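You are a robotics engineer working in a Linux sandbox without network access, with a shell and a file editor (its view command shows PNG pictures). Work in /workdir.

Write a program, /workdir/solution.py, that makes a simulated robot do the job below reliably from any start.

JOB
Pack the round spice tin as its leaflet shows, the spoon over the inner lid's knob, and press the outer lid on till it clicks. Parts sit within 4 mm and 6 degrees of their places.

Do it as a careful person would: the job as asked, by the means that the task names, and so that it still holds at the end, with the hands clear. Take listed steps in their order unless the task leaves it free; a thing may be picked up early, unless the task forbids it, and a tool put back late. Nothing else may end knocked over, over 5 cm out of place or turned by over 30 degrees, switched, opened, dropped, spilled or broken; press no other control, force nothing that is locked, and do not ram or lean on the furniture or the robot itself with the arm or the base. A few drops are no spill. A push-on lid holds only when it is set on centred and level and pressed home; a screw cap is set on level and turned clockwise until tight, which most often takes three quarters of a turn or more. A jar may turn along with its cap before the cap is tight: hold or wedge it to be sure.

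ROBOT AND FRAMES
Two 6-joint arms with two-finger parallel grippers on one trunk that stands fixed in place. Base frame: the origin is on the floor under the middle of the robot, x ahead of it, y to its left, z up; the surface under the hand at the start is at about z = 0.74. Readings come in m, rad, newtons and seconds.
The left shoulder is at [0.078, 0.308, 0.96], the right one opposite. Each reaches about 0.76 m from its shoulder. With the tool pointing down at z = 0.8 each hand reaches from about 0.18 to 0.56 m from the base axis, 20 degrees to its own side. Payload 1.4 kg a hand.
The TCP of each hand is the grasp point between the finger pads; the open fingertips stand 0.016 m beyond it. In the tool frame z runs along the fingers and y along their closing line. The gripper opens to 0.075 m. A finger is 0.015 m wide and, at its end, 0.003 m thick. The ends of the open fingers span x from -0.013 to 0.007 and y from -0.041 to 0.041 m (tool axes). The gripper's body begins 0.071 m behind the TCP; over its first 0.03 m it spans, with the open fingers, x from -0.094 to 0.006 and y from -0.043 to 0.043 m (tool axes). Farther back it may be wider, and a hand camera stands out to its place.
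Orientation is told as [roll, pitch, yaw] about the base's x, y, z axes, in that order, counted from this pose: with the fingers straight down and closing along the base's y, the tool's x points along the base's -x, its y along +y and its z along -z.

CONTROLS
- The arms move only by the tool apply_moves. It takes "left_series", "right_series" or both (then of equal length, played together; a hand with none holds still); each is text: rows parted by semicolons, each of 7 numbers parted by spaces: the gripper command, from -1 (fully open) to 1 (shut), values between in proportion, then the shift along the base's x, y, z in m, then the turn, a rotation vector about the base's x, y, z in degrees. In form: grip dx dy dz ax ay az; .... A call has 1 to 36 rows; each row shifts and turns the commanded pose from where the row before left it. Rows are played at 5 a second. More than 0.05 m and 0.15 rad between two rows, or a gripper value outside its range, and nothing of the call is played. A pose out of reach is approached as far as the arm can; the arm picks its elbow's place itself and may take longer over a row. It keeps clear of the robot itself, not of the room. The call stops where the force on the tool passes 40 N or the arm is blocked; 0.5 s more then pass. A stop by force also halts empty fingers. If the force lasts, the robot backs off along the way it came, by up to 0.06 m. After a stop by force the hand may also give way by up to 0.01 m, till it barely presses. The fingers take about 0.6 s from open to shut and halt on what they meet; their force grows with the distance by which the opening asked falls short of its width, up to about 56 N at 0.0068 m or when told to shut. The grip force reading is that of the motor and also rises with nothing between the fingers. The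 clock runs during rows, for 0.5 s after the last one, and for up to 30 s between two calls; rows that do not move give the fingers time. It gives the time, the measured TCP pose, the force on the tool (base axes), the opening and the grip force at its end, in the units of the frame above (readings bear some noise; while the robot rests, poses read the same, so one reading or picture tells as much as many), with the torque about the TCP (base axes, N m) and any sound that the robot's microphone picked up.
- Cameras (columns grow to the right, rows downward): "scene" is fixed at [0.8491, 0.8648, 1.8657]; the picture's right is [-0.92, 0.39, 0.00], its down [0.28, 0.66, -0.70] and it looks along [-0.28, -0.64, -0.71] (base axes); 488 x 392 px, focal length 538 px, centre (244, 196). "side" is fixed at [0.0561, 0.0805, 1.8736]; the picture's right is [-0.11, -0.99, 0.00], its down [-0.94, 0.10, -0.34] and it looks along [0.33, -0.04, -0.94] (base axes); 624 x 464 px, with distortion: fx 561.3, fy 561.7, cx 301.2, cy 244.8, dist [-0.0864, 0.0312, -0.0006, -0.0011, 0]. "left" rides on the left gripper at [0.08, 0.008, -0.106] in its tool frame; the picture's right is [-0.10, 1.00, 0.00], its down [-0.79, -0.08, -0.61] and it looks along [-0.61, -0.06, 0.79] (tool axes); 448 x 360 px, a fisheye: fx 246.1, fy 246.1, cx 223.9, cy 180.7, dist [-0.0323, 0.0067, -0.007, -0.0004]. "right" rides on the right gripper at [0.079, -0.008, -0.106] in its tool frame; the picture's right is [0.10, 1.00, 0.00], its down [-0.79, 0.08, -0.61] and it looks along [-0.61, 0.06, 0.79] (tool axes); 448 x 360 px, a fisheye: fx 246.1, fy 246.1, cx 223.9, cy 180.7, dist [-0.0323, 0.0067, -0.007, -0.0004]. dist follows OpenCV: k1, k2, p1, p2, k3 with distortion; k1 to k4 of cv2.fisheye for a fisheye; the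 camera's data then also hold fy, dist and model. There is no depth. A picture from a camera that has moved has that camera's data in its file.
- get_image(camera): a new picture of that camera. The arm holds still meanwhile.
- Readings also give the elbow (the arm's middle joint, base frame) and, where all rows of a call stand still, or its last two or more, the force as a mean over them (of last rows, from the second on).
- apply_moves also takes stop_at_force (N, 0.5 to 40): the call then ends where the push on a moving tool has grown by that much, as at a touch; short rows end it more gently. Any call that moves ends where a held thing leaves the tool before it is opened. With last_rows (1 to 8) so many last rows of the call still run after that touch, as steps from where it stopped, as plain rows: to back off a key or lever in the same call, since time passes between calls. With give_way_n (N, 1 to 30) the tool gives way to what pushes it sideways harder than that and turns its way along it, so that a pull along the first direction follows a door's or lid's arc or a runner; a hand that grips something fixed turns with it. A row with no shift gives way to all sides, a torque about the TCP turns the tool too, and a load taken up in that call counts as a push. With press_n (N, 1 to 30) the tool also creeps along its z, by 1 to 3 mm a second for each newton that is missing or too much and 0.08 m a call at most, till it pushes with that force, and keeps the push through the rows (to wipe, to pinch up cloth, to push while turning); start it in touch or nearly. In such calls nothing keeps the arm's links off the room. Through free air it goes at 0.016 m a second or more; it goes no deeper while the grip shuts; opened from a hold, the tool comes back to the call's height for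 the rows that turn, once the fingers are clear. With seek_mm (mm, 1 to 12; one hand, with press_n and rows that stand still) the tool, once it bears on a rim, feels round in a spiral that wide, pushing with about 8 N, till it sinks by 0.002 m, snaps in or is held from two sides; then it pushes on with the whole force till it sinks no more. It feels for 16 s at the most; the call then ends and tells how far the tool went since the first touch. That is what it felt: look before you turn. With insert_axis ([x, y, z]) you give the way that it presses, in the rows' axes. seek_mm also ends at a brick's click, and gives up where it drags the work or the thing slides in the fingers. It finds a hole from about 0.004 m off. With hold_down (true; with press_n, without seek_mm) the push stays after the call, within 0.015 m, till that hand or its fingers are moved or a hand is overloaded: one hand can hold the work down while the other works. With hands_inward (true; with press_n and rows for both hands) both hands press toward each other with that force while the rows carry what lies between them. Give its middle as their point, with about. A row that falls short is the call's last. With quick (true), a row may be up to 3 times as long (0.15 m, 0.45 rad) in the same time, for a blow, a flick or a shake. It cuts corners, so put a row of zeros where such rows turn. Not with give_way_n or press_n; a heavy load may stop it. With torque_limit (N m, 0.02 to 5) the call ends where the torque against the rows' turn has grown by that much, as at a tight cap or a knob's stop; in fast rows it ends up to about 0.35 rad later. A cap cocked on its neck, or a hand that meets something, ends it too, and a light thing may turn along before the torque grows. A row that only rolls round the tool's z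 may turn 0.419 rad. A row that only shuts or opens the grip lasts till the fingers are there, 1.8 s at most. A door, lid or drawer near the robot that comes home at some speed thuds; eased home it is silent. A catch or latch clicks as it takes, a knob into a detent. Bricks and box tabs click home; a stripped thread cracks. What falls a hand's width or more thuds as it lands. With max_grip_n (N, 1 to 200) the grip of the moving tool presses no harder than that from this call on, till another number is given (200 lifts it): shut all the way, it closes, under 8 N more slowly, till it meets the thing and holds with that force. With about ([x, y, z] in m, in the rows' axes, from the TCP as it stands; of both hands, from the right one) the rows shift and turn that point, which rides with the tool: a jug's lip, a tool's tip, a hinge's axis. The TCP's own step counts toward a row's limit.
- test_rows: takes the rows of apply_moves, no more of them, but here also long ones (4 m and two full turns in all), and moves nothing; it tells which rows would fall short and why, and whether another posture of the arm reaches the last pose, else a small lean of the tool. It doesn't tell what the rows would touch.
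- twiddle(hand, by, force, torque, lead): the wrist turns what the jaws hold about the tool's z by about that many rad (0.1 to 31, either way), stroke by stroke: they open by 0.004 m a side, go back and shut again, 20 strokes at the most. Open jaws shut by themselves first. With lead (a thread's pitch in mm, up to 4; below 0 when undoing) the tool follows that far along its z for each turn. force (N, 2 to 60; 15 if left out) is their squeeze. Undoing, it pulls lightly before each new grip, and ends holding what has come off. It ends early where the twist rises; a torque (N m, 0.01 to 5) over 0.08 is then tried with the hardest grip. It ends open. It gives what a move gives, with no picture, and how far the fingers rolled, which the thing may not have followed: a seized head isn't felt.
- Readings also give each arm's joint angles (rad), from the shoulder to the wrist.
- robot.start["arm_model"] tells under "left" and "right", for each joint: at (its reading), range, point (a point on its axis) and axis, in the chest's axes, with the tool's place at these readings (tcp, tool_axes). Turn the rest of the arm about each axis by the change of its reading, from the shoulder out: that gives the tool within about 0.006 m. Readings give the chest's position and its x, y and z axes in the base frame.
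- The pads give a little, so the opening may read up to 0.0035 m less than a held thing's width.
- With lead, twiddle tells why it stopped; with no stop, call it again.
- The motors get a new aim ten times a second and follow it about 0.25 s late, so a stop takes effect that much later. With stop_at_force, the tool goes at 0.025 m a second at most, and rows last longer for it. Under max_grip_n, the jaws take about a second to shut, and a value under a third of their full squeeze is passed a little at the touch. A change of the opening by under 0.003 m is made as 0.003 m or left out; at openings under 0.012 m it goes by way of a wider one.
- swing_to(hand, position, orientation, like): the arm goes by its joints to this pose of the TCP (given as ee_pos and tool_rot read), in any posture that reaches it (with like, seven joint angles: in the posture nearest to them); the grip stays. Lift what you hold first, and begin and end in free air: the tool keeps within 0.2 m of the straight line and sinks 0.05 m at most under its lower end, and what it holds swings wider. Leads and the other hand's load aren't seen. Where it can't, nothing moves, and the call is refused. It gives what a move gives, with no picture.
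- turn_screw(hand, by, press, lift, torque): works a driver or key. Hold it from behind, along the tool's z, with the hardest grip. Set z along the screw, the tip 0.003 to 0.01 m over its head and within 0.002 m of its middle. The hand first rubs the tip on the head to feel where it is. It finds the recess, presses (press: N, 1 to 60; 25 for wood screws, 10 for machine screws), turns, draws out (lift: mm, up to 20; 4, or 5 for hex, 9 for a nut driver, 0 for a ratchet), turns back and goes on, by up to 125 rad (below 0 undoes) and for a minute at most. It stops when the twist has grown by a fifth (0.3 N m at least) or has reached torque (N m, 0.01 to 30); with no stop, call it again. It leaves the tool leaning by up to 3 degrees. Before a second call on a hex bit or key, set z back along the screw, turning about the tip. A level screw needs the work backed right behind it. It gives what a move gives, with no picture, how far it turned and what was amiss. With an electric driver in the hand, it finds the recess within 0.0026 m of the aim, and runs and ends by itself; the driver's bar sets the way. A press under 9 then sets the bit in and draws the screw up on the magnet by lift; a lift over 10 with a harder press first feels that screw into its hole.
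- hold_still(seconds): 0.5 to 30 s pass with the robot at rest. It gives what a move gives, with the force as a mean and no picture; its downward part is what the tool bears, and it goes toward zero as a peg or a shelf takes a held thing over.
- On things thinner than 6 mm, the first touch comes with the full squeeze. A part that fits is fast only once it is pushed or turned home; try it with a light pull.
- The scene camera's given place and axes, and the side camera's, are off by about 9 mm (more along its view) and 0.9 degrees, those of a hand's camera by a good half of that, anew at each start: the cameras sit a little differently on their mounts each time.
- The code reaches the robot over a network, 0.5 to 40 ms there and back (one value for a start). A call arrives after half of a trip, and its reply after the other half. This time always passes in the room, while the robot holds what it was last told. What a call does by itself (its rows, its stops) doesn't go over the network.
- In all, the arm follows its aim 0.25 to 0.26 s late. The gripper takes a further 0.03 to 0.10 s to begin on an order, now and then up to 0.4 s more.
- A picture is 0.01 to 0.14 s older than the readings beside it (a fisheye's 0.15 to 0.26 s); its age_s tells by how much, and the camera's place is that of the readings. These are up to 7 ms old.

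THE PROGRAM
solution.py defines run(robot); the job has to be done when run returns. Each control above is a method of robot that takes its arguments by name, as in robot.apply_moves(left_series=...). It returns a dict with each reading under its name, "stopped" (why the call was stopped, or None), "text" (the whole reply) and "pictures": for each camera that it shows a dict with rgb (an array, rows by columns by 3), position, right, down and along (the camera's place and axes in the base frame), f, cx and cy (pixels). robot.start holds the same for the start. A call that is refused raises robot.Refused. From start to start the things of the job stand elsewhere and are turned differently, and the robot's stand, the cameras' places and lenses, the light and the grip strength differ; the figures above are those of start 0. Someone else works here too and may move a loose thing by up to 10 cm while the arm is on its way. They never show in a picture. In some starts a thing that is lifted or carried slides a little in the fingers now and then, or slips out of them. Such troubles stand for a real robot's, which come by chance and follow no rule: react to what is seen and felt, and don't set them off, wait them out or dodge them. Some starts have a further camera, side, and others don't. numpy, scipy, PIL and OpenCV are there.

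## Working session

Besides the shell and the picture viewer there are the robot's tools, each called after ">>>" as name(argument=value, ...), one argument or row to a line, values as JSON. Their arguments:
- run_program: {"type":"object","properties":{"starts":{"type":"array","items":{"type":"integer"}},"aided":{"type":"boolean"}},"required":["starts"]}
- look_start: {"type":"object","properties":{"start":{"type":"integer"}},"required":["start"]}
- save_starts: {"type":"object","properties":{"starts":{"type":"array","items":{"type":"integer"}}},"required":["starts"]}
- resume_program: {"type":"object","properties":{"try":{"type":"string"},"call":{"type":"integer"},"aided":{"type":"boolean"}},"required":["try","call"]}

Start 0 reads:
time_s: 0.0
left_ee_pos: [0.2861, 0.4249, 0.961]
left_tool_rot: [0.0, 0.004, 0.004]
left_wrist_force: [-0.1, 0.1, 1.2]
left_ft_torque: [0.02, 0.02, -0.01]
left_grip_width: 0.0749
left_gripper_force: 0.0
left_joint angles: [-0.433, 0.103, 0.0, 1.792, 1.248, 1.571, -0.429]
left_elbow: [0.1028, 0.3201, 1.223]
right_ee_pos: [0.296, -0.1529, 1.0215]
right_tool_rot: [0.017, -0.005, 0.004]
right_wrist_force: [-0.1, 0.0, 0.1]
right_ft_torque: [0.02, -0.01, 0.02]
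right_grip_width: 0.0749
right_gripper_force: 0.1
right_joint angles: [0.476, 0.169, 0.0, 1.473, 1.485, 1.557, 0.473]
right_elbow: [0.1171, -0.2701, 1.2201]
chest position: [0.0002, 0.0001, 0.9601]
chest axes: [[1.0, 0.0004, 0.0], [-0.0004, 1.0, 0.0], [0.0, 0.0, 1.0]]
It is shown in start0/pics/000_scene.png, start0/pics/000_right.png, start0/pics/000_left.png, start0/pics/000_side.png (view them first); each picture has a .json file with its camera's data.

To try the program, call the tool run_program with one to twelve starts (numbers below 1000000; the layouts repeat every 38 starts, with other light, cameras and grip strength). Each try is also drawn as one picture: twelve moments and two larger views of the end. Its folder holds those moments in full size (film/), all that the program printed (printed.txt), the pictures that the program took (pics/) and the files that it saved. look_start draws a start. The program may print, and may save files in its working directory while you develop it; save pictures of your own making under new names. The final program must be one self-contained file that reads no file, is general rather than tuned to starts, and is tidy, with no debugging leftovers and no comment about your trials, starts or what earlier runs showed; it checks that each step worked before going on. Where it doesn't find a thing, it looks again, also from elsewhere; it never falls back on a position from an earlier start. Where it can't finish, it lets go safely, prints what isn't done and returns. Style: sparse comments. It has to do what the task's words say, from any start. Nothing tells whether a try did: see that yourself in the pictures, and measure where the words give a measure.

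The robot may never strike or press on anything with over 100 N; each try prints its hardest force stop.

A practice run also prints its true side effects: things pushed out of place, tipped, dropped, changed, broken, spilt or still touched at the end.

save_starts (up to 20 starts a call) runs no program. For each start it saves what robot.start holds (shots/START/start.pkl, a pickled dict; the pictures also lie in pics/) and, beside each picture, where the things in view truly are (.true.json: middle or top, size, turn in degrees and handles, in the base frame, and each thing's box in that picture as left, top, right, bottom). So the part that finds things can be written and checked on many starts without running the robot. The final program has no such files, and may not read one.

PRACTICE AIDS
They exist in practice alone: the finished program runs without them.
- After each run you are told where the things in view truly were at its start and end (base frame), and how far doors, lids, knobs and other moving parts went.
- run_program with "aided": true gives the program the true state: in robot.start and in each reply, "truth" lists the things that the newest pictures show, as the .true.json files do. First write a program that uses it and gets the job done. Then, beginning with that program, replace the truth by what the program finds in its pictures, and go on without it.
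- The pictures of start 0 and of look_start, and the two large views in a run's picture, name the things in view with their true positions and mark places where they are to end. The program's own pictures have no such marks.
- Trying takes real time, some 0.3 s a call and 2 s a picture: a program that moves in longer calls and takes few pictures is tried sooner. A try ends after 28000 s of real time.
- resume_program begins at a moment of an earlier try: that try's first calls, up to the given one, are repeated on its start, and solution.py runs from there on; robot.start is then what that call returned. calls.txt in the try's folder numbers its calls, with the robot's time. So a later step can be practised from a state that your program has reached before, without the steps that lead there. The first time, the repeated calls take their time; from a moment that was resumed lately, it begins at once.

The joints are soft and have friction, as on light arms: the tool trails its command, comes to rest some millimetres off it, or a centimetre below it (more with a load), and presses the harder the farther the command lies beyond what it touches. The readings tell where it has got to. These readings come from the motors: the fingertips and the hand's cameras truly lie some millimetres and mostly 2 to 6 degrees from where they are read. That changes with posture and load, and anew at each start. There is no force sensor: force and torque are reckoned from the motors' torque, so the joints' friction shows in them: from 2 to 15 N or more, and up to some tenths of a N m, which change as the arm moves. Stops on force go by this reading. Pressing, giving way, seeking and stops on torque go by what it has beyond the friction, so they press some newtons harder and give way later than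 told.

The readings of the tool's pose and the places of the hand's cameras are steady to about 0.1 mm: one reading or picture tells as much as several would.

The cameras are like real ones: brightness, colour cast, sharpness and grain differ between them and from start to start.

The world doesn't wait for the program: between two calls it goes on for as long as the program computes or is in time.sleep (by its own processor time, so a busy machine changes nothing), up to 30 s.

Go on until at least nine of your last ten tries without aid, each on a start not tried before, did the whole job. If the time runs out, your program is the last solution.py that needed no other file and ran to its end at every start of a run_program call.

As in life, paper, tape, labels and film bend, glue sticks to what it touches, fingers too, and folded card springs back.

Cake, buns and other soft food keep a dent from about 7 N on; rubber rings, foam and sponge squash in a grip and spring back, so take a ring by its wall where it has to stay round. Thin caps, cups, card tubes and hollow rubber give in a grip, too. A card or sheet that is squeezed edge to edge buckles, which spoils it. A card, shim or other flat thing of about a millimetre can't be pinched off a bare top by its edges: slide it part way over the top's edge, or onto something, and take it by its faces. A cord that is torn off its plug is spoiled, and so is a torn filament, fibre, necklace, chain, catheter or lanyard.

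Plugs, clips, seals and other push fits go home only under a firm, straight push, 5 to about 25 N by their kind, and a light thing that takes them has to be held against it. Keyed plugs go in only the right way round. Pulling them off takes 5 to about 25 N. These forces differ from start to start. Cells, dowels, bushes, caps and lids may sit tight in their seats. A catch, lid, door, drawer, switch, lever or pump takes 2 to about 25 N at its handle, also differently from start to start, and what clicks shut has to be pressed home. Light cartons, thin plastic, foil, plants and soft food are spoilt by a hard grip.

```bash
cd /workdir; ls -laR . | head -50; cat start0/pics/*.json; nproc; python3 -V; python3 -c "import cv2, scipy, numpy; print(cv2.__version__, scipy.__version__, numpy.__version__)"
```

```text
.:
total 16
drwxr-xr-x  4 agent agent 4096 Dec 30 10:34 .
drwxr-xr-x 22 root  root  4096 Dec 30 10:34 ..
drwxr-xr-x  2 agent agent 4096 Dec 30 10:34 pics
drwxr-xr-x  3 agent agent 4096 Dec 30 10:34 start0

./pics:
total 8
drwxr-xr-x 2 agent agent 4096 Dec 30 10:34 .
drwxr-xr-x 4 agent agent 4096 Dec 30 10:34 ..

./start0:
total 12
drwxr-xr-x 3 agent agent 4096 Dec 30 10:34 .
drwxr-xr-x 4 agent agent 4096 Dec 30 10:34 ..
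drwxr-xr-x 2 agent agent 4096 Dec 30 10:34 pics

./start0/pics:
total 1184
drwxr-xr-x 2 agent agent   4096 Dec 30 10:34 .
drwxr-xr-x 3 agent agent   4096 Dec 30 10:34 ..
-rw-r--r-- 1 agent agent    277 Jan  1  1970 000_left.json
-rw-r--r-- 1 agent agent 238614 Jan  1  1970 000_left.png
-rw-r--r-- 1 agent agent    276 Jan  1  1970 000_right.json
-rw-r--r-- 1 agent agent 258698 Jan  1  1970 000_right.png
-rw-r--r-- 1 agent agent    197 Jan  1  1970 000_scene.json
-rw-r--r-- 1 agent agent 310963 Jan  1  1970 000_scene.png
-rw-r--r-- 1 agent agent    279 Jan  1  1970 000_side.json
-rw-r--r-- 1 agent agent 369273 Jan  1  1970 000_side.png
{"position": [0.2062, 0.4329, 1.0681], "right": [0.0919, 0.9958, -0.0006], "down": [0.7896, -0.0724, 0.6094], "along": [0.6067, -0.0565, -0.7929], "f": 246.1, "cx": 223.9, "cy": 180.7, "fy": 246.1, "dist": [-0.0323, 0.0067, -0.007, -0.0004], "model": "fisheye", "age_s": 0.204}{"position": [0.2158, -0.1636, 1.1288], "right": [-0.1026, 0.9946, 0.0171], "down": [0.7842, 0.0702, 0.6166], "along": [0.6121, 0.0766, -0.7871], "f": 246.1, "cx": 223.9, "cy": 180.7, "fy": 246.1, "dist": [-0.0323, 0.0067, -0.007, -0.0004], "model": "fisheye", "age_s": 0.184}{"position": [0.8491, 0.8648, 1.8657], "right": [-0.9188, 0.3947, 0.0], "down": [0.282, 0.6564, -0.6997], "along": [-0.2762, -0.6429, -0.7145], "f": 538.5, "cx": 244.0, "cy": 196.0, "age_s": 0.111}{"position": [0.0561, 0.0805, 1.8736], "right": [-0.1108, -0.9938, 0.0], "down": [-0.9358, 0.1043, -0.3369], "along": [0.3348, -0.0373, -0.9416], "f": 561.3, "cx": 301.2, "cy": 244.8, "fy": 561.7, "dist": [-0.0864, 0.0312, -0.0006, -0.0011, 0], "model": "radial", "age_s": 0.102}2
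Python 3.13.15
4.12.0 1.16.1 2.3.5
```

View /workdir/start0/pics/000_scene.png

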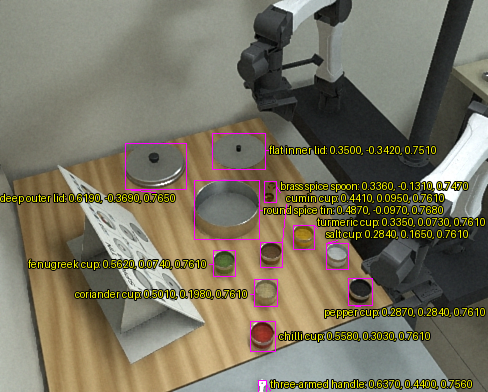

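View /workdir/start0/pics/000_right.png

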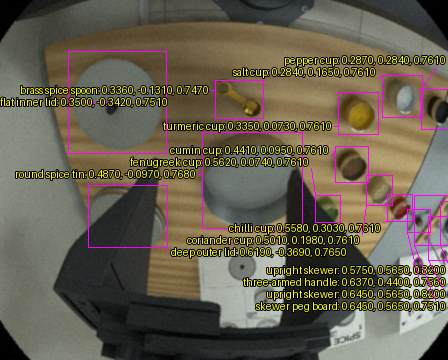

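View /workdir/start0/pics/000_left.png

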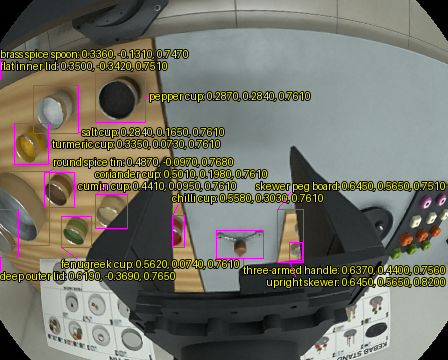

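View /workdir/start0/pics/000_side.png

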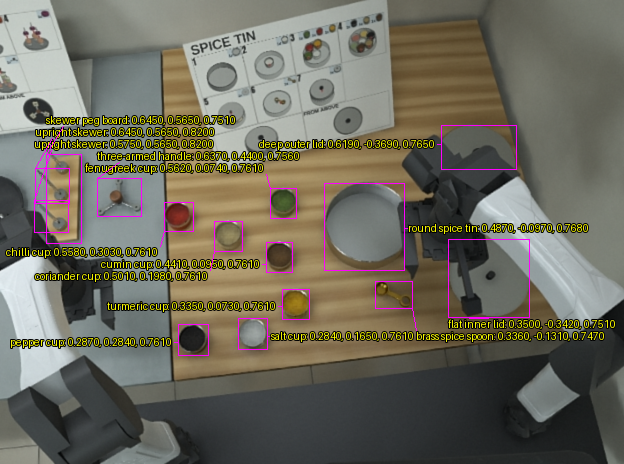

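>>> save_starts(
  starts=[0,1,2,3,4,5,6,7,8,9,10,11,12,13,14,15,16,17,18,19],
)

```text
shots/0: start.pkl, pics/000_scene.true.json, pics/000_right.true.json, pics/000_left.true.json, pics/000_side.true.json
shots/1: start.pkl, pics/000_scene.true.json, pics/000_right.true.json, pics/000_left.true.json, pics/000_side.true.json
shots/2: start.pkl, pics/000_scene.true.json, pics/000_right.true.json, pics/000_left.true.json, pics/000_side.true.json
shots/3: start.pkl, pics/000_scene.true.json, pics/000_right.true.json, pics/000_left.true.json, pics/000_side.true.json
shots/4: start.pkl, pics/000_scene.true.json, pics/000_right.true.json, pics/000_left.true.json, pics/000_side.true.json
shots/5: start.pkl, pics/000_scene.true.json, pics/000_right.true.json, pics/000_left.true.json, pics/000_side.true.json
shots/6: start.pkl, pics/000_scene.true.json, pics/000_right.true.json, pics/000_left.true.json, pics/000_side.true.json
shots/7: start.pkl, pics/000_scene.true.json, pics/000_right.true.json, pics/000_left.true.json, pics/000_side.true.json
shots/8: start.pkl, pics/000_scene.true.json, pics/000_right.true.json, pics/000_left.true.json, pics/000_side.true.json
shots/9: start.pkl, pics/000_scene.true.json, pics/000_right.true.json, pics/000_left.true.json, pics/000_side.true.json
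shots/10: start.pkl, pics/000_scene.true.json, pics/000_right.true.json, pics/000_left.true.json, pics/000_side.true.json
shots/11: start.pkl, pics/000_scene.true.json, pics/000_right.true.json, pics/000_left.true.json, pics/000_side.true.json
shots/12: start.pkl, pics/000_scene.true.json, pics/000_right.true.json, pics/000_left.true.json, pics/000_side.true.json
shots/13: start.pkl, pics/000_scene.true.json, pics/000_right.true.json, pics/000_left.true.json, pics/000_side.true.json
shots/14: start.pkl, pics/000_scene.true.json, pics/000_right.true.json, pics/000_left.true.json, pics/000_side.true.json
shots/15: start.pkl, pics/000_scene.true.json, pics/000_right.true.json, pics/000_left.true.json, pics/000_side.true.json
shots/16: start.pkl, pics/000_scene.true.json, pics/000_right.true.json, pics/000_left.true.json, pics/000_side.true.json
shots/17: start.pkl, pics/000_scene.true.json, pics/000_right.true.json, pics/000_left.true.json, pics/000_side.true.json
shots/18: start.pkl, pics/000_scene.true.json, pics/000_right.true.json, pics/000_left.true.json, pics/000_side.true.json
shots/19: start.pkl, pics/000_scene.true.json, pics/000_right.true.json, pics/000_left.true.json, pics/000_side.true.json
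```

```bash
cd /workdir; ls -R shots | head -40; cat shots/0/pics/*side.true.json
```

```text
shots:
0
1
10
11
12
13
14
15
16
17
18
19
2
3
4
5
6
7
8
9

shots/0:
pics
start.pkl

shots/0/pics:
000_left.json
000_left.png
000_left.true.json
000_right.json
000_right.png
000_right.true.json
000_scene.json
000_scene.png
000_scene.true.json
000_side.json
000_side.png
000_side.true.json

{"time_s": 0.0, "things": [{"name": "round spice tin", "centre": [0.487, -0.097, 0.768], "size": [0.18, 0.18, 0.056], "yaw": -86.0, "tilt": 0, "foot_top_z": [0.74, 0.796], "box": [324, 183, 404, 270]}, {"name": "salt cup", "centre": [0.284, 0.165, 0.761], "size": [0.056, 0.056, 0.042], "yaw": 14.0, "tilt": 0, "foot_top_z": [0.74, 0.782], "box": [238, 318, 267, 349]}, {"name": "turmeric cup", "centre": [0.335, 0.073, 0.761], "size": [0.056, 0.056, 0.042], "yaw": 174.0, "tilt": 0, "foot_top_z": [0.74, 0.782], "box": [282, 289, 309, 319]}, {"name": "chilli cup", "centre": [0.558, 0.303, 0.761], "size": [0.056, 0.056, 0.042], "yaw": -73.0, "tilt": 0, "foot_top_z": [0.74, 0.782], "box": [164, 202, 193, 231]}, {"name": "fenugreek cup", "centre": [0.562, 0.074, 0.761], "size": [0.056, 0.056, 0.042], "yaw": -179.0, "tilt": 0, "foot_top_z": [0.74, 0.782], "box": [270, 188, 296, 218]}, {"name": "cumin cup", "centre": [0.441, 0.095, 0.761], "size": [0.056, 0.056, 0.042], "yaw": -47.0, "tilt": 0, "foot_top_z": [0.74, 0.782], "box": [266, 242, 292, 272]}, {"name": "coriander cup", "centre": [0.501, 0.198, 0.761], "size": [0.056, 0.056, 0.042], "yaw": -58.0, "tilt": 0, "foot_top_z": [0.74, 0.782], "box": [214, 221, 242, 251]}, {"name": "pepper cup", "centre": [0.287, 0.284, 0.761], "size": [0.056, 0.056, 0.042], "yaw": 109.0, "tilt": 0, "foot_top_z": [0.74, 0.782], "box": [178, 324, 208, 355]}, {"name": "flat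 inner lid", "centre": [0.35, -0.342, 0.751], "size": [0.172, 0.172, 0.022], "yaw": -161.0, "tilt": 0, "foot_top_z": [0.74, 0.762], "box": [448, 239, 529, 317]}, {"name": "brass spice spoon", "centre": [0.336, -0.131, 0.747], "size": [0.083, 0.03, 0.014], "yaw": 57.0, "tilt": 0, "foot_top_z": [0.74, 0.754], "box": [375, 281, 412, 308]}, {"name": "deep outer lid", "centre": [0.619, -0.369, 0.765], "size": [0.188, 0.188, 0.05], "yaw": 43.0, "tilt": 0, "foot_top_z": [0.74, 0.79], "box": [441, 125, 516, 169]}, {"name": "upright skewer", "centre": [0.575, 0.565, 0.82], "size": [0.028, 0.027, 0.132], "yaw": -90.0, "tilt": 0, "foot_top_z": [0.754, 0.886], "box": [34, 200, 68, 232]}, {"name": "three-armed handle", "centre": [0.637, 0.44, 0.756], "size": [0.097, 0.086, 0.032], "yaw": -90.0, "tilt": 0, "foot_top_z": [0.74, 0.772], "box": [97, 178, 141, 216]}, {"name": "upright skewer", "centre": [0.645, 0.565, 0.82], "size": [0.028, 0.027, 0.132], "yaw": -90.0, "tilt": 0, "foot_top_z": [0.754, 0.886], "box": [35, 168, 69, 203]}, {"name": "skewer peg board", "centre": [0.645, 0.565, 0.751], "size": [0.07, 0.21, 0.023], "yaw": -90.0, "tilt": 0, "foot_top_z": [0.74, 0.763], "box": [46, 154, 81, 243]}]}
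```

>>> save_starts(
  starts=[20,21,22,23,24,25,26,27,28,29,30,31,32,33,34,35,36,37],
)

```text
shots/20: start.pkl, pics/000_scene.true.json, pics/000_right.true.json, pics/000_left.true.json, pics/000_side.true.json
shots/21: start.pkl, pics/000_scene.true.json, pics/000_right.true.json, pics/000_left.true.json, pics/000_side.true.json
shots/22: start.pkl, pics/000_scene.true.json, pics/000_right.true.json, pics/000_left.true.json, pics/000_side.true.json
shots/23: start.pkl, pics/000_scene.true.json, pics/000_right.true.json, pics/000_left.true.json, pics/000_side.true.json
shots/24: start.pkl, pics/000_scene.true.json, pics/000_right.true.json, pics/000_left.true.json, pics/000_side.true.json
shots/25: start.pkl, pics/000_scene.true.json, pics/000_right.true.json, pics/000_left.true.json, pics/000_side.true.json
shots/26: start.pkl, pics/000_scene.true.json, pics/000_right.true.json, pics/000_left.true.json, pics/000_side.true.json
shots/27: start.pkl, pics/000_scene.true.json, pics/000_right.true.json, pics/000_left.true.json, pics/000_side.true.json
shots/28: start.pkl, pics/000_scene.true.json, pics/000_right.true.json, pics/000_left.true.json, pics/000_side.true.json
shots/29: start.pkl, pics/000_scene.true.json, pics/000_right.true.json, pics/000_left.true.json, pics/000_side.true.json
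shots/30: start.pkl, pics/000_scene.true.json, pics/000_right.true.json, pics/000_left.true.json, pics/000_side.true.json
shots/31: start.pkl, pics/000_scene.true.json, pics/000_right.true.json, pics/000_left.true.json, pics/000_side.true.json
shots/32: start.pkl, pics/000_scene.true.json, pics/000_right.true.json, pics/000_left.true.json, pics/000_side.true.json
shots/33: start.pkl, pics/000_scene.true.json, pics/000_right.true.json, pics/000_left.true.json, pics/000_side.true.json
shots/34: start.pkl, pics/000_scene.true.json, pics/000_right.true.json, pics/000_left.true.json, pics/000_side.true.json
shots/35: start.pkl, pics/000_scene.true.json, pics/000_right.true.json, pics/000_left.true.json, pics/000_side.true.json
shots/36: start.pkl, pics/000_scene.true.json, pics/000_right.true.json, pics/000_left.true.json, pics/000_side.true.json
shots/37: start.pkl, pics/000_scene.true.json, pics/000_right.true.json, pics/000_left.true.json, pics/000_side.true.json
```

```bash
cd /workdir; mkdir -p tools view; python3 -c "
import pickle
s=pickle.load(open('shots/0/start.pkl','rb'))
for k,v in s.items():
    if k=='pictures':
        for c,p in v.items(): print(c,{a:(b.shape if a=='rgb' else b) for a,b in p.items()})
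    else: print(k,repr(v))
"
python3 -c "
from PIL import Image
im=Image.open('shots/0/pics/000_side.png'); im.crop((170,0,420,170)).resize((1500,1020),Image.LANCZOS).save('view/a.png')
"
```

```text
stopped None
text 'time_s: 0.0\nleft_ee_pos: [0.2861, 0.4249, 0.961]\nleft_tool_rot: [0.0, 0.004, 0.004]\nleft_wrist_force: [-0.1, 0.1, 1.2]\nleft_ft_torque: [0.02, 0.02, -0.01]\nleft_grip_width: 0.0749\nleft_gripper_force: 0.0\nleft_joint angles: [-0.433, 0.103, 0.0, 1.792, 1.248, 1.571, -0.429]\nleft_elbow: [0.1028, 0.3201, 1.223]\nright_ee_pos: [0.296, -0.1529, 1.0215]\nright_tool_rot: [0.017, -0.005, 0.004]\nright_wrist_force: [-0.1, 0.0, 0.1]\nright_ft_torque: [0.02, -0.01, 0.02]\nright_grip_width: 0.0749\nright_gripper_force: 0.1\nright_joint angles: [0.476, 0.169, 0.0, 1.473, 1.485, 1.557, 0.473]\nright_elbow: [0.1171, -0.2701, 1.2201]\nchest position: [0.0002, 0.0001, 0.9601]\nchest axes: [[1.0, 0.0004, 0.0], [-0.0004, 1.0, 0.0], [0.0, 0.0, 1.0]]'
time_s 0.0
left_ee_pos [0.2861, 0.4249, 0.961]
left_tool_rot [0.0, 0.004, 0.004]
left_wrist_force [-0.1, 0.1, 1.2]
left_ft_torque [0.02, 0.02, -0.01]
left_grip_width 0.0749
left_gripper_force 0.0
left_joint angles [-0.433, 0.103, 0.0, 1.792, 1.248, 1.571, -0.429]
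left_elbow [0.1028, 0.3201, 1.223]
right_ee_pos [0.296, -0.1529, 1.0215]
right_tool_rot [0.017, -0.005, 0.004]
right_wrist_force [-0.1, 0.0, 0.1]
right_ft_torque [0.02, -0.01, 0.02]
right_grip_width 0.0749
right_gripper_force 0.1
right_joint angles [0.476, 0.169, 0.0, 1.473, 1.485, 1.557, 0.473]
right_elbow [0.1171, -0.2701, 1.2201]
chest position [0.0002, 0.0001, 0.9601]
chest axes [[1.0, 0.0004, 0.0], [-0.0004, 1.0, 0.0], [0.0, 0.0, 1.0]]
scene {'position': array([0.8491, 0.8648, 1.8657]), 'right': array([-0.9188,  0.3947,  0.    ]), 'down': array([ 0.282 ,  0.6564, -0.6997]), 'along': array([-0.2762, -0.6429, -0.7145]), 'f': 538.5, 'cx': 244.0, 'cy': 196.0, 'age_s': 0.111, 'rgb': (392, 488, 3)}
right {'position': array([ 0.2158, -0.1636,  1.1288]), 'right': array([-0.1026,  0.9946,  0.0171]), 'down': array([0.7842, 0.0702, 0.6166]), 'along': array([ 0.6121,  0.0766, -0.7871]), 'f': 246.1, 'cx': 223.9, 'cy': 180.7, 'fy': 246.1, 'dist': array([-0.0323,  0.0067, -0.007 , -0.0004]), 'model': 'fisheye', 'age_s': 0.184, 'rgb': (360, 448, 3)}
left {'position': array([0.2062, 0.4329, 1.0681]), 'right': array([ 9.190e-02,  9.958e-01, -6.000e-04]), 'down': array([ 0.7896, -0.0724,  0.6094]), 'along': array([ 0.6067, -0.0565, -0.7929]), 'f': 246.1, 'cx': 223.9, 'cy': 180.7, 'fy': 246.1, 'dist': array([-0.0323,  0.0067, -0.007 , -0.0004]), 'model': 'fisheye', 'age_s': 0.204, 'rgb': (360, 448, 3)}
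side {'position': array([0.0561, 0.0805, 1.8736]), 'right': array([-0.1108, -0.9938,  0.    ]), 'down': array([-0.9358,  0.1043, -0.3369]), 'along': array([ 0.3348, -0.0373, -0.9416]), 'f': 561.3, 'cx': 301.2, 'cy': 244.8, 'fy': 561.7, 'dist': array([-0.0864,  0.0312, -0.0006, -0.0011,  0.    ]), 'model': 'radial', 'age_s': 0.102, 'rgb': (464, 624, 3)}
arm_model {'left': {'at': [-0.43267, 0.10332, 0.0, 1.79298, 1.24878, 1.57167, -0.42865], 'range': [[-2.58309, 3.01942], [-1.53589, 2.05949], [0.0, 0.0], [0.03491, 3.05433], [-1.53589, 1.53589], [0.03491, 3.10669], [-2.05949, 2.05949]], 'point': [[0.06, 0.3, -0.0409], [0.0782, 0.3084, 0.0], [0.0782, 0.3084, 0.0], [0.1029, 0.3198, 0.2626], [0.3311, 0.4251, 0.2411], [0.3667, 0.4416, 0.167], [0.3307, 0.425, 0.1318]], 'axis': [[0.0, 0.0, -1.0], [-0.4192, 0.9079, 0.0], [0.0, 0.0, 0.0], [-0.4192, 0.9079, 0.0], [-0.4192, 0.9079, 0.0], [0.9079, 0.4192, -0.0034], [0.0034, 0.0007, 1.0]], 'slides': [False, False, False, False, False, False, False], 'tcp': [0.2863, 0.4248, 0.001], 'tool_axes': [[-1.0, -0.0039, 0.0034], [-0.0039, 1.0, -0.0007], [-0.0034, -0.0007, -1.0]]}, 'right': {'at': [0.47665, 0.16965, 0.0, 1.47393, 1.48615, 1.55771, 0.47333], 'range': [[-2.58309, 3.01942], [-1.53589, 2.05949], [0.0, 0.0], [0.03491, 3.05433], [-1.53589, 1.53589], [0.03491, 3.10669], [-2.05949, 2.05949]], 'point': [[0.06, -0.3, -0.0409], [0.0778, -0.2908, 0.0], [0.0778, -0.2908, 0.0], [0.1173, -0.2704, 0.2602], [0.3383, -0.1563, 0.3023], [0.3742, -0.1378, 0.2287], [0.3393, -0.1553, 0.193]], 'axis': [[0.0, 0.0, 1.0], [-0.4588, 0.8886, 0.0], [0.0, 0.0, 0.0], [-0.4588, 0.8886, 0.0], [-0.4588, 0.8886, 0.0], [-0.8885, -0.4587, -0.012], [0.0046, 0.0172, -0.9998]], 'slides': [False, False, False, False, False, False, False], 'tcp': [0.2959, -0.1532, 0.0618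], 'tool_axes': [[-1.0, -0.0034, -0.0047], [-0.0035, 0.9998, 0.0171], [0.0046, 0.0172, -0.9998]]}}
```

View /workdir/view/a.png

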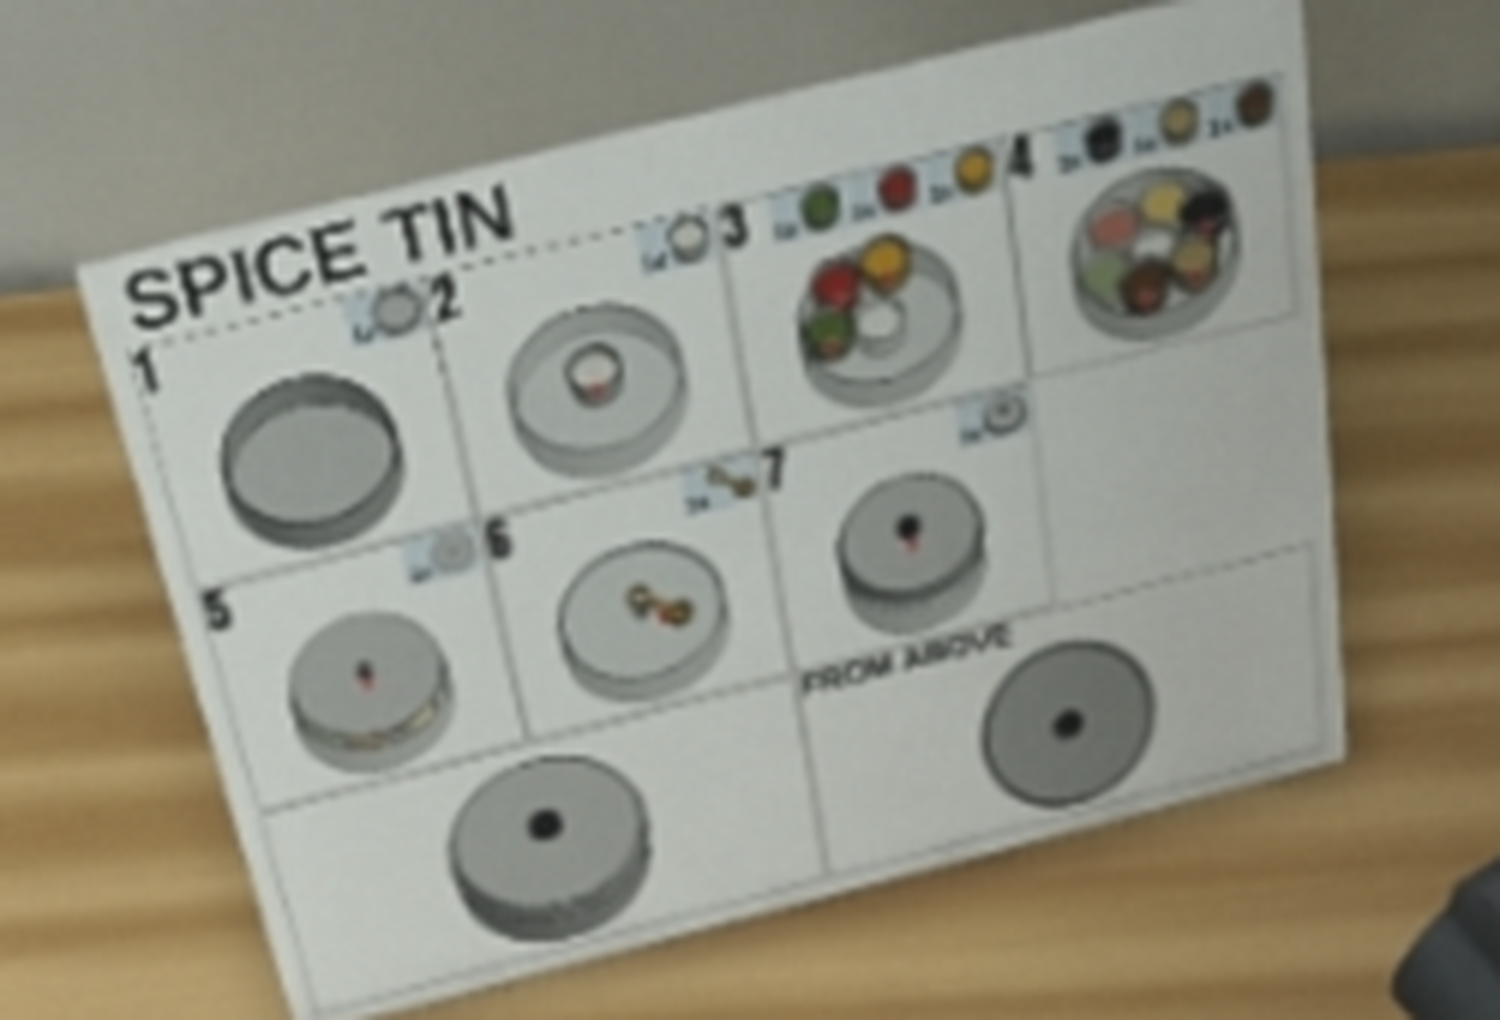

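```bash
cd /workdir; cat > tools/sheet.py <<'E'
import sys
from PIL import Image, ImageDraw
def sheet(files,out,cols=3,scale=1.0,labels=None):
    ims=[Image.open(f).convert('RGB') if isinstance(f,str) else f for f in files]
    w=max(i.width for i in ims); h=max(i.height for i in ims)
    w=int(w*scale);h=int(h*scale)
    rows=(len(ims)+cols-1)//cols
    S=Image.new('RGB',(w*cols,h*rows))
    for k,i in enumerate(ims):
        i=i.resize((int(i.width*scale),int(i.height*scale)),Image.LANCZOS)
        d=ImageDraw.Draw(i); d.text((3,3),labels[k] if labels else (files[k][-32:] if isinstance(files[k],str) else str(k)),fill=(255,0,255))
        S.paste(i,((k%cols)*w,(k//cols)*h))
    S.save(out)
if __name__=='__main__':
    sheet(sys.argv[4:],sys.argv[1],int(sys.argv[2]),float(sys.argv[3]))
E
python3 tools/sheet.py view/a.png 3 1 $(for i in 1 2 3 4 5 6 7 8 9; do echo shots/$i/pics/000_side.png; done)
python3 - <<'E'
import json,pickle,glob
for s in range(38):
    T={}
    for f in glob.glob(f'shots/{s}/pics/*.true.json'):
        for t in json.load(open(f))['things']: T[t['name']]=t
    st=pickle.load(open(f'shots/{s}/start.pkl','rb'))
    def p(n):
        t=T.get(n); return '(%4d,%4d)'%(t['centre'][0]*1000,t['centre'][1]*1000) if t else '    --     '
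    print(s,'z',T['round spice tin']['foot_top_z'][0],'tin',p('round spice tin'),'%4d'%T['round spice tin']['yaw'],'in',p('flat inner lid'),'out',p('deep outer lid'),'sp',p('brass spice spoon'),'%4d'%T['brass spice spoon']['yaw'],' '.join(p(n+' cup') for n in 'salt turmeric chilli fenugreek cumin coriander pepper'.split()), list(st['pictures']).__len__())
E
```

```text
0 z 0.74 tin ( 487, -97)  -86 in ( 350,-342) out ( 619,-369) sp ( 336,-131)   57 ( 284, 165) ( 335,  73) ( 558, 303) ( 562,  74) ( 441,  95) ( 501, 198) ( 287, 284) 4
1 z 0.74 tin ( 446,-192)  -78 in ( 397,-468) out ( 606,-438) sp ( 229,-140)  -13 ( 359, 143) ( 328,  33) ( 571, 195) ( 563,   3) ( 463, 144) ( 434,  54) ( 284,-249) 4
2 z 0.74 tin ( 449, -74)  -63 in ( 281,-323) out ( 496,-339) sp ( 221,-158)  -17 ( 272, 272) ( 253,  48) ( 431, 188) ( 265, -42) ( 457, 290) ( 525, 145) ( 261, 146) 4
3 z 0.74 tin ( 544, -38)  -93 in ( 362,-363) out ( 620,-341) sp ( 443, 167)  -85 ( 384,   9) ( 353,-184) ( 459, 280) ( 552, 175) ( 353, 284) ( 279, 168) ( 272,  -6) 4
4 z 0.74 tin ( 382, -66) -101 in ( 301,-351) out ( 556,-334) sp ( 196, -63)  126 ( 553,-139) ( 312, 177) ( 210,  73) ( 512,  89) ( 468, 277) ( 565, 179) ( 417, 138) 4
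5 z 0.74 tin ( 443,-200)  -96 in ( 351,-420) out ( 583,-471) sp ( 266,-249) -130 ( 420,  86) ( 241, -27) ( 516, 169) ( 529, -32) ( 381, 187) ( 365, -10) ( 288,  92) 4
6 z 0.74 tin ( 505,-200)  -98 in ( 337,-428) out ( 677,-448) sp ( 345,-166)  -88 ( 381, 140) ( 256, -42) ( 556, 140) ( 472, 116) ( 482,   7) ( 577,   9) ( 380,  -8) 4
7 z 0.74 tin ( 500,-110)  -99 in ( 357,-344) out ( 606,-352) sp ( 295,-118)  -61 ( 499, 289) ( 325,  46) ( 592, 266) ( 535,  71) ( 473, 169) ( 599, 166) ( 310, 195) 4
8 z 0.74 tin ( 449, -77)    4 in ( 395,-384) out ( 646,-356) sp ( 333, 151)  169 ( 441, 103) ( 324,  68) ( 541, 270) ( 696, 266) ( 446, 234) ( 618, 147) ( 604, -15) 4
9 z 0.74 tin ( 475, -75)  -90 in ( 381,-310) out ( 615,-354) sp ( 345,-142)  109 ( 334, 194) ( 305, -10) ( 616,  78) ( 510, 168) ( 374,  99) ( 700, 273) ( 602, 301) 4
10 z 0.74 tin ( 461, -97)  -89 in ( 358,-364) out ( 677,-337) sp ( 258, 113)  -37 ( 419, 128) ( 282,-139) ( 394, 269) ( 503,  72) ( 299, -29) ( 506, 186) ( 611, 275) 4
11 z 0.74 tin ( 456,-128)  -98 in ( 274,-392) out ( 501,-400) sp ( 247,-187)  111 ( 404, 222) ( 364,  39) ( 565, 236) ( 488,  57) ( 318, 216) ( 587, 103) ( 259,  82) 4
12 z 0.74 tin ( 542, -72)  176 in ( 348,-284) out ( 591,-328) sp ( 268,-132)  -36 ( 508, 117) ( 278,  -9) ( 401, 253) ( 613, 106) ( 367,  17) ( 336, 153) ( 298, 259) 4
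13 z 0.74 tin ( 417, -85) -174 in ( 342,-345) out ( 589,-317) sp ( 308, 167)  -53 ( 428, 172) ( 304, 276) ( 541, 240) ( 535, 145) ( 590,  -6) ( 735, 232) ( 415, 274) 4
14 z 0.74 tin ( 466, -86)    6 in ( 329,-354) out ( 570,-336) sp ( 381, 231) -135 ( 270,  -2) ( 278, 125) ( 618, 267) ( 570,  82) ( 516, 201) ( 612, 181) ( 370, 138) 4
15 z 0.74 tin ( 498, -64) -110 in ( 353,-335) out ( 591,-379) sp ( 301,-123)  109 ( 323,  -4) ( 378, 129) ( 733, 267) ( 401, 283) ( 298, 160) ( 539, 187) ( 458, 179) 4
16 z 0.74 tin ( 452,-101) -173 in ( 378,-320) out ( 665,-364) sp ( 231, -41) -117 ( 400, 193) ( 353, 104) ( 507, 306) ( 322, 185) ( 393, 267) ( 510, 110) ( 287,-140) 4
17 z 0.74 tin ( 488, -72)  -96 in ( 390,-336) out ( 608,-316) sp ( 642,-125)   99 ( 332, 231) ( 302, 132) ( 676, 249) ( 655,  89) ( 486, 243) ( 529, 124) ( 426, 148) 4
18 z 0.74 tin ( 469,-123)   78 in ( 387,-376) out ( 727,-371) sp ( 272, -99) -108 ( 477, 101) ( 558, 194) ( 469, 208) ( 318, 112) ( 338, 207) ( 641, -11) ( 300,-218) 4
19 z 0.74 tin ( 456,-182)  -87 in ( 335,-456) out ( 582,-432) sp ( 282,-165) -157 ( 440,  80) ( 528, 169) ( 290, 123) ( 433, -15) ( 298, 231) ( 537,  25) ( 271,  -7) 4
20 z 0.74 tin ( 462,-197)  -87 in ( 279,-432) out ( 489,-420) sp ( 259,-221)  177 ( 451, 144) ( 390, -46) ( 556, 160) ( 447,  36) ( 273, 132) ( 556,   2) ( 239, -45) 4
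21 z 0.74 tin ( 525,-125)  -90 in ( 415,-337) out ( 702,-384) sp ( 358,-155)  -80 ( 681, 104) ( 342, -38) ( 411, 218) ( 583, 114) ( 547,  22) ( 322, 147) ( 496, 184) 4
22 z 0.74 tin ( 475, -75)  -90 in ( 329,-327) out ( 544,-300) sp ( 283,-153) -121 ( 408, 163) ( 296, 129) ( 393,  71) ( 625,-146) ( 476, 262) ( 597, 169) ( 310, 224) 4
23 z 0.74 tin ( 514, -77)  -10 in ( 335,-311) out ( 557,-322) sp ( 281, -63)  -23 ( 421, 195) ( 299,  42) ( 602, 178) ( 581,  83) ( 311, 172) ( 479,  95) ( 314, 274) 4
24 z 0.74 tin ( 325, -98)   91 in ( 300,-330) out ( 516,-317) sp ( 519, -57)    8 ( 316,  68) ( 575,  41) ( 468, 278) ( 630, 274) ( 506, 147) ( 257, 272) ( 329, 155) 4
25 z 0.74 tin ( 497, -90) -104 in ( 374,-313) out ( 629,-334) sp ( 345,-113) -107 ( 480, 162) ( 258,-128) ( 524, 252) ( 625, 279) ( 365, 209) ( 615, 116) ( 392,  91) 4
26 z 0.74 tin ( 488,-138)   -3 in ( 340,-352) out ( 558,-346) sp ( 297, -72)   82 ( 361,  95) ( 293, 220) ( 513,  14) ( 610,  14) ( 484, 176) ( 726, 154) ( 595, 203) 4
27 z 0.74 tin ( 373,-146)  -89 in ( 265,-382) out ( 542,-394) sp ( 231,   6)   69 ( 375,  18) ( 309, 146) ( 435, 219) ( 473,  28) ( 305, 248) ( 455, 122) ( 192, 182) 4
28 z 0.74 tin ( 435,-166)  174 in ( 287,-401) out ( 539,-421) sp ( 258,-210)  134 ( 238, -95) ( 201,  -6) ( 428, 140) ( 414,  11) ( 301, 157) ( 527,  34) ( 325,  58) 4
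29 z 0.74 tin ( 518, -69)  -92 in ( 351,-300) out ( 575,-294) sp ( 310, -79) -110 ( 609, 212) ( 318, 238) ( 456, 109) ( 621,  96) ( 279, 101) ( 438, 236) ( 375,  40) 4
30 z 0.74 tin ( 553,-120)  -66 in ( 388,-399) out ( 623,-394) sp ( 380,-162)  -83 ( 550,  79) ( 296,-120) ( 452,  58) ( 344,  19) ( 473, 205) ( 637,  69) ( 363, 204) 4
31 z 0.74 tin ( 492, -93)  -87 in ( 427,-337) out ( 674,-349) sp ( 343,-152)  132 ( 511,  52) ( 353, 140) ( 546, 235) ( 343,  26) ( 257, 193) ( 448, 271) ( 314, 290) 4
32 z 0.74 tin ( 481,-209)   91 in ( 285,-432) out ( 566,-459) sp ( 289,-242)   15 ( 313,-141) ( 402, -31) ( 574, 201) ( 295,  12) ( 496,  38) ( 398, 154) ( 282, 137) 4
33 z 0.74 tin ( 367, -66)  -79 in ( 232,-308) out ( 467,-328) sp ( 417, 107) -150 ( 306, 177) ( 200,  22) ( 193, 266) ( 527, 171) ( 365, 273) ( 549, -69) ( 222, 121) 4
34 z 0.74 tin ( 459, -93) -106 in ( 299,-343) out ( 600,-357) sp ( 201, 115)  150 ( 252, 205) ( 280,-153) ( 536, 183) ( 420,  97) ( 488, 275) ( 247, -32) ( 316,  87) 4
35 z 0.74 tin ( 558, -83)  -76 in ( 383,-304) out ( 600,-305) sp ( 337,-112)  -37 ( 577, 206) ( 394, 289) ( 305,  89) ( 349,  -7) ( 705, 241) ( 439, 178) ( 445,  74) 4
36 z 0.74 tin ( 399,-100)  -67 in ( 356,-372) out ( 610,-417) sp ( 227,  11) -129 ( 488, 231) ( 223,-161) ( 579, 215) ( 279, 190) ( 305, 106) ( 387, 122) ( 527, 113) 4
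37 z 0.74 tin ( 497,-158)  -92 in ( 378,-394) out ( 616,-377) sp ( 316,  36)   93 ( 561,  17) ( 436,  54) ( 560, 105) ( 380, 167) ( 727, 168) ( 666, -42) ( 350,-135) 4
```

View /workdir/view/a.png

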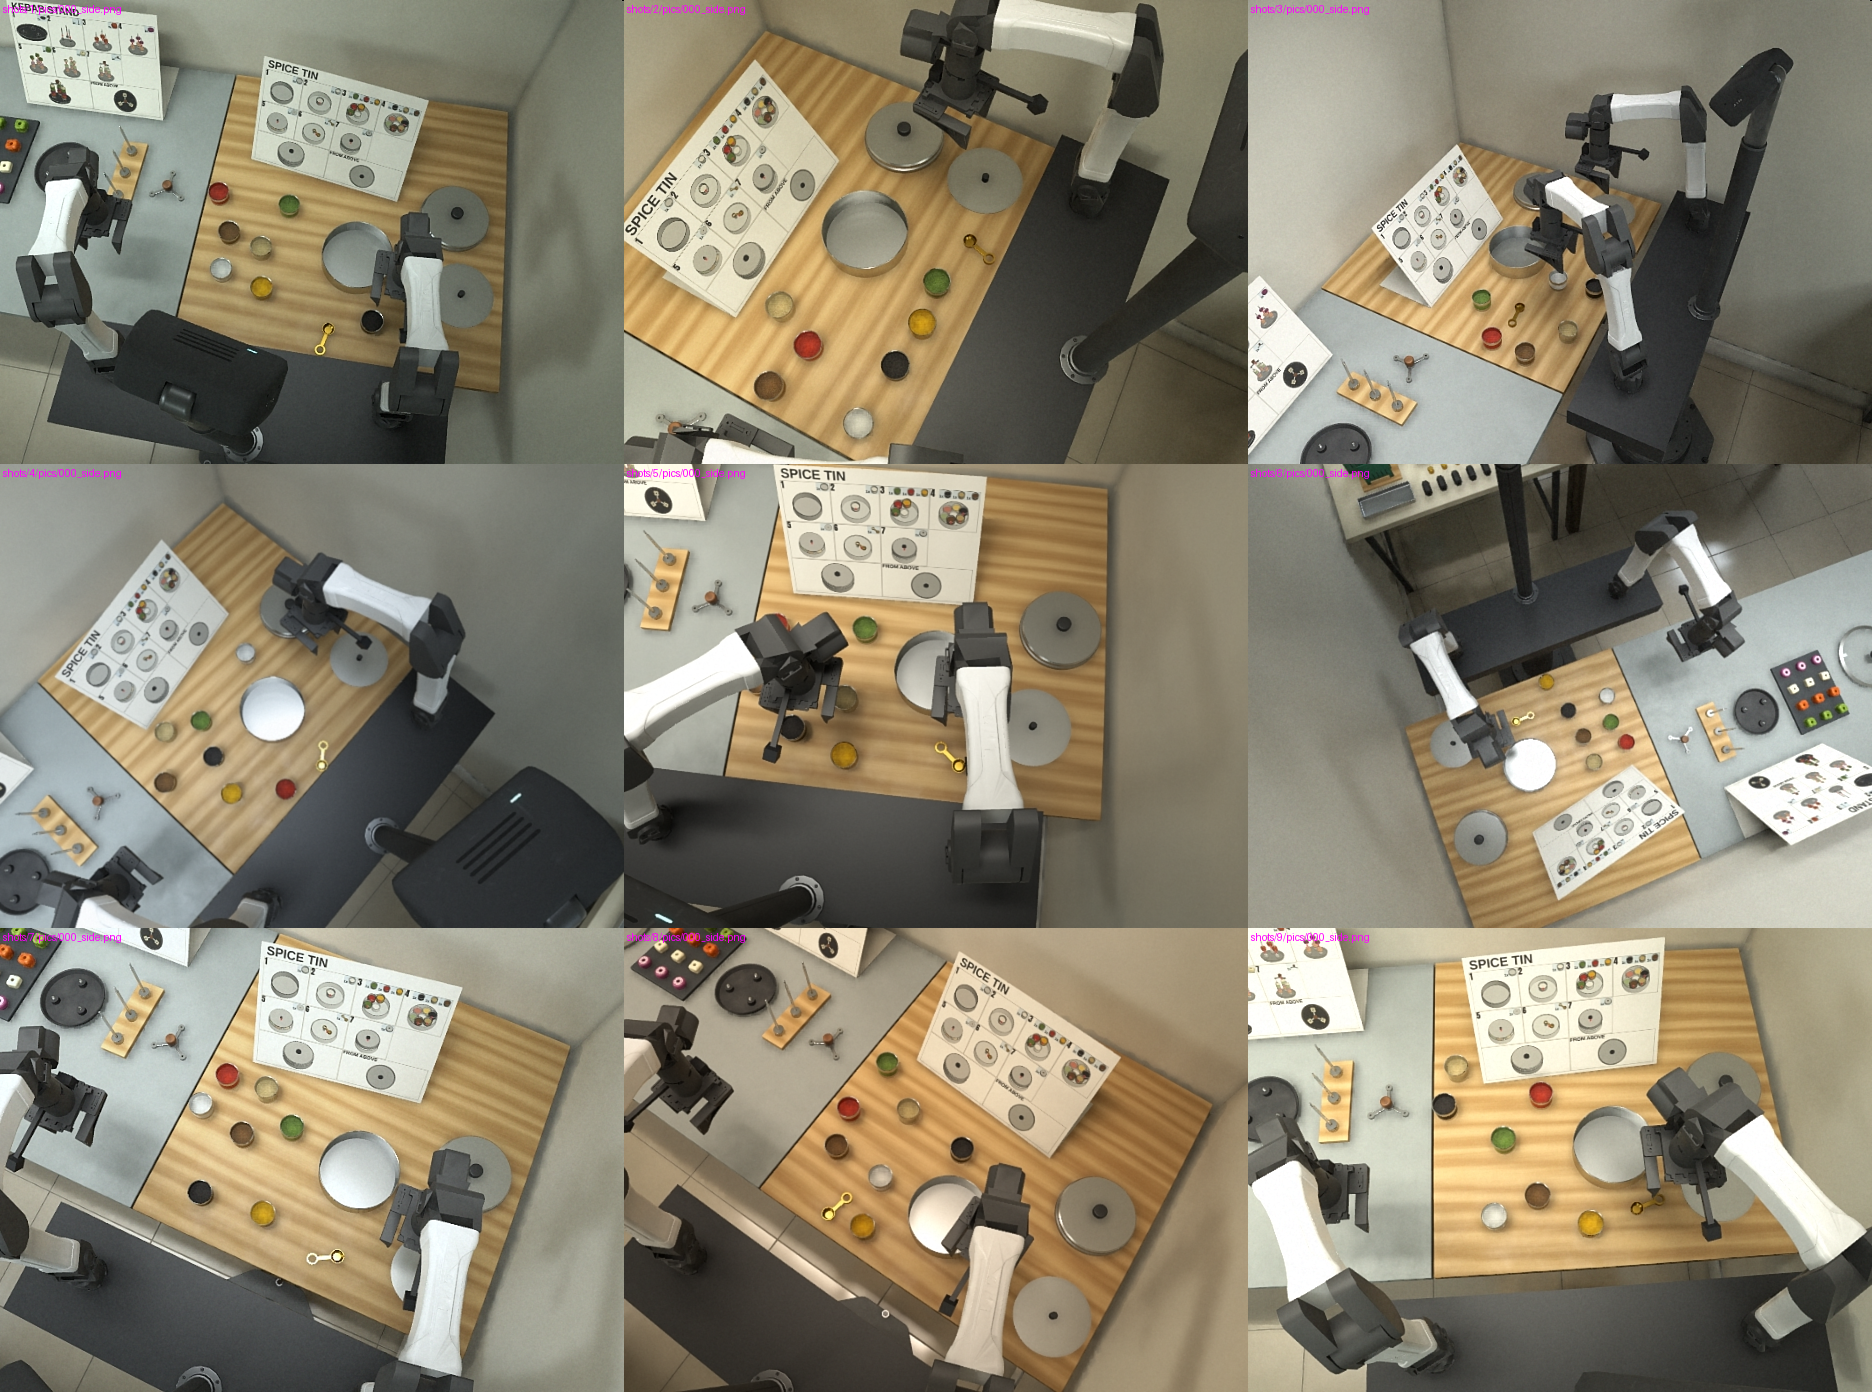

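```bash
cd /workdir; cat > tools/leaf.py <<'E'
import cv2,numpy as np,sys
from PIL import Image
sys.path.insert(0,'tools')
from sheet import sheet
ref=cv2.imread('shots/5/pics/000_side.png')
ref=cv2.resize(ref,None,fx=3,fy=3,interpolation=cv2.INTER_CUBIC)
src=np.float32([[153,0],[363,13],[350,141],[168,133]])*3
dst=np.float32([[0,10],[840,10],[840,600],[0,600]])
R=cv2.warpPerspective(ref,cv2.getPerspectiveTransform(src,dst),(840,600),flags=cv2.INTER_CUBIC)
sift=cv2.SIFT_create(contrastThreshold=0.02)
k0,d0=sift.detectAndCompute(R,None)
out=[];lab=[]
for s in range(38):
    best=None
    for c in ('side','scene'):
        im=cv2.resize(cv2.imread(f'shots/{s}/pics/000_{c}.png'),None,fx=3,fy=3,interpolation=cv2.INTER_CUBIC)
        k,d=sift.detectAndCompute(im,None)
        m=[a for a,b in cv2.BFMatcher().knnMatch(d0,d,k=2) if a.distance<0.8*b.distance]
        if len(m)<8: continue
        H,inl=cv2.findHomography(np.float32([k[x.trainIdx].pt for x in m]),np.float32([k0[x.queryIdx].pt for x in m]),cv2.RANSAC,6)
        if H is not None and (best is None or inl.sum()>best[0]): best=(inl.sum(),cv2.warpPerspective(im,H,(840,600),flags=cv2.INTER_CUBIC))
    if best and best[0]>25:
        out.append(Image.fromarray(best[1][40:420,200:840,::-1])); lab.append(f'{s} {best[0]}')
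        cv2.imwrite(f'view/leaf{s}.png',best[1])
print(lab)
sheet(out,'view/a.png',5,0.6,lab)
E
python3 tools/leaf.py
```

```text
['0 213', '1 213', '2 204', '3 107', '4 150', '5 530', '6 142', '7 236', '8 234', '9 254', '10 87', '11 231', '12 218', '13 181', '14 217', '15 207', '16 226', '17 244', '18 109', '19 181', '20 168', '21 200', '22 200', '23 182', '24 217', '25 230', '26 208', '27 223', '28 195', '29 145', '30 249', '31 104', '33 221', '34 164', '35 112', '36 184', '37 203']
```

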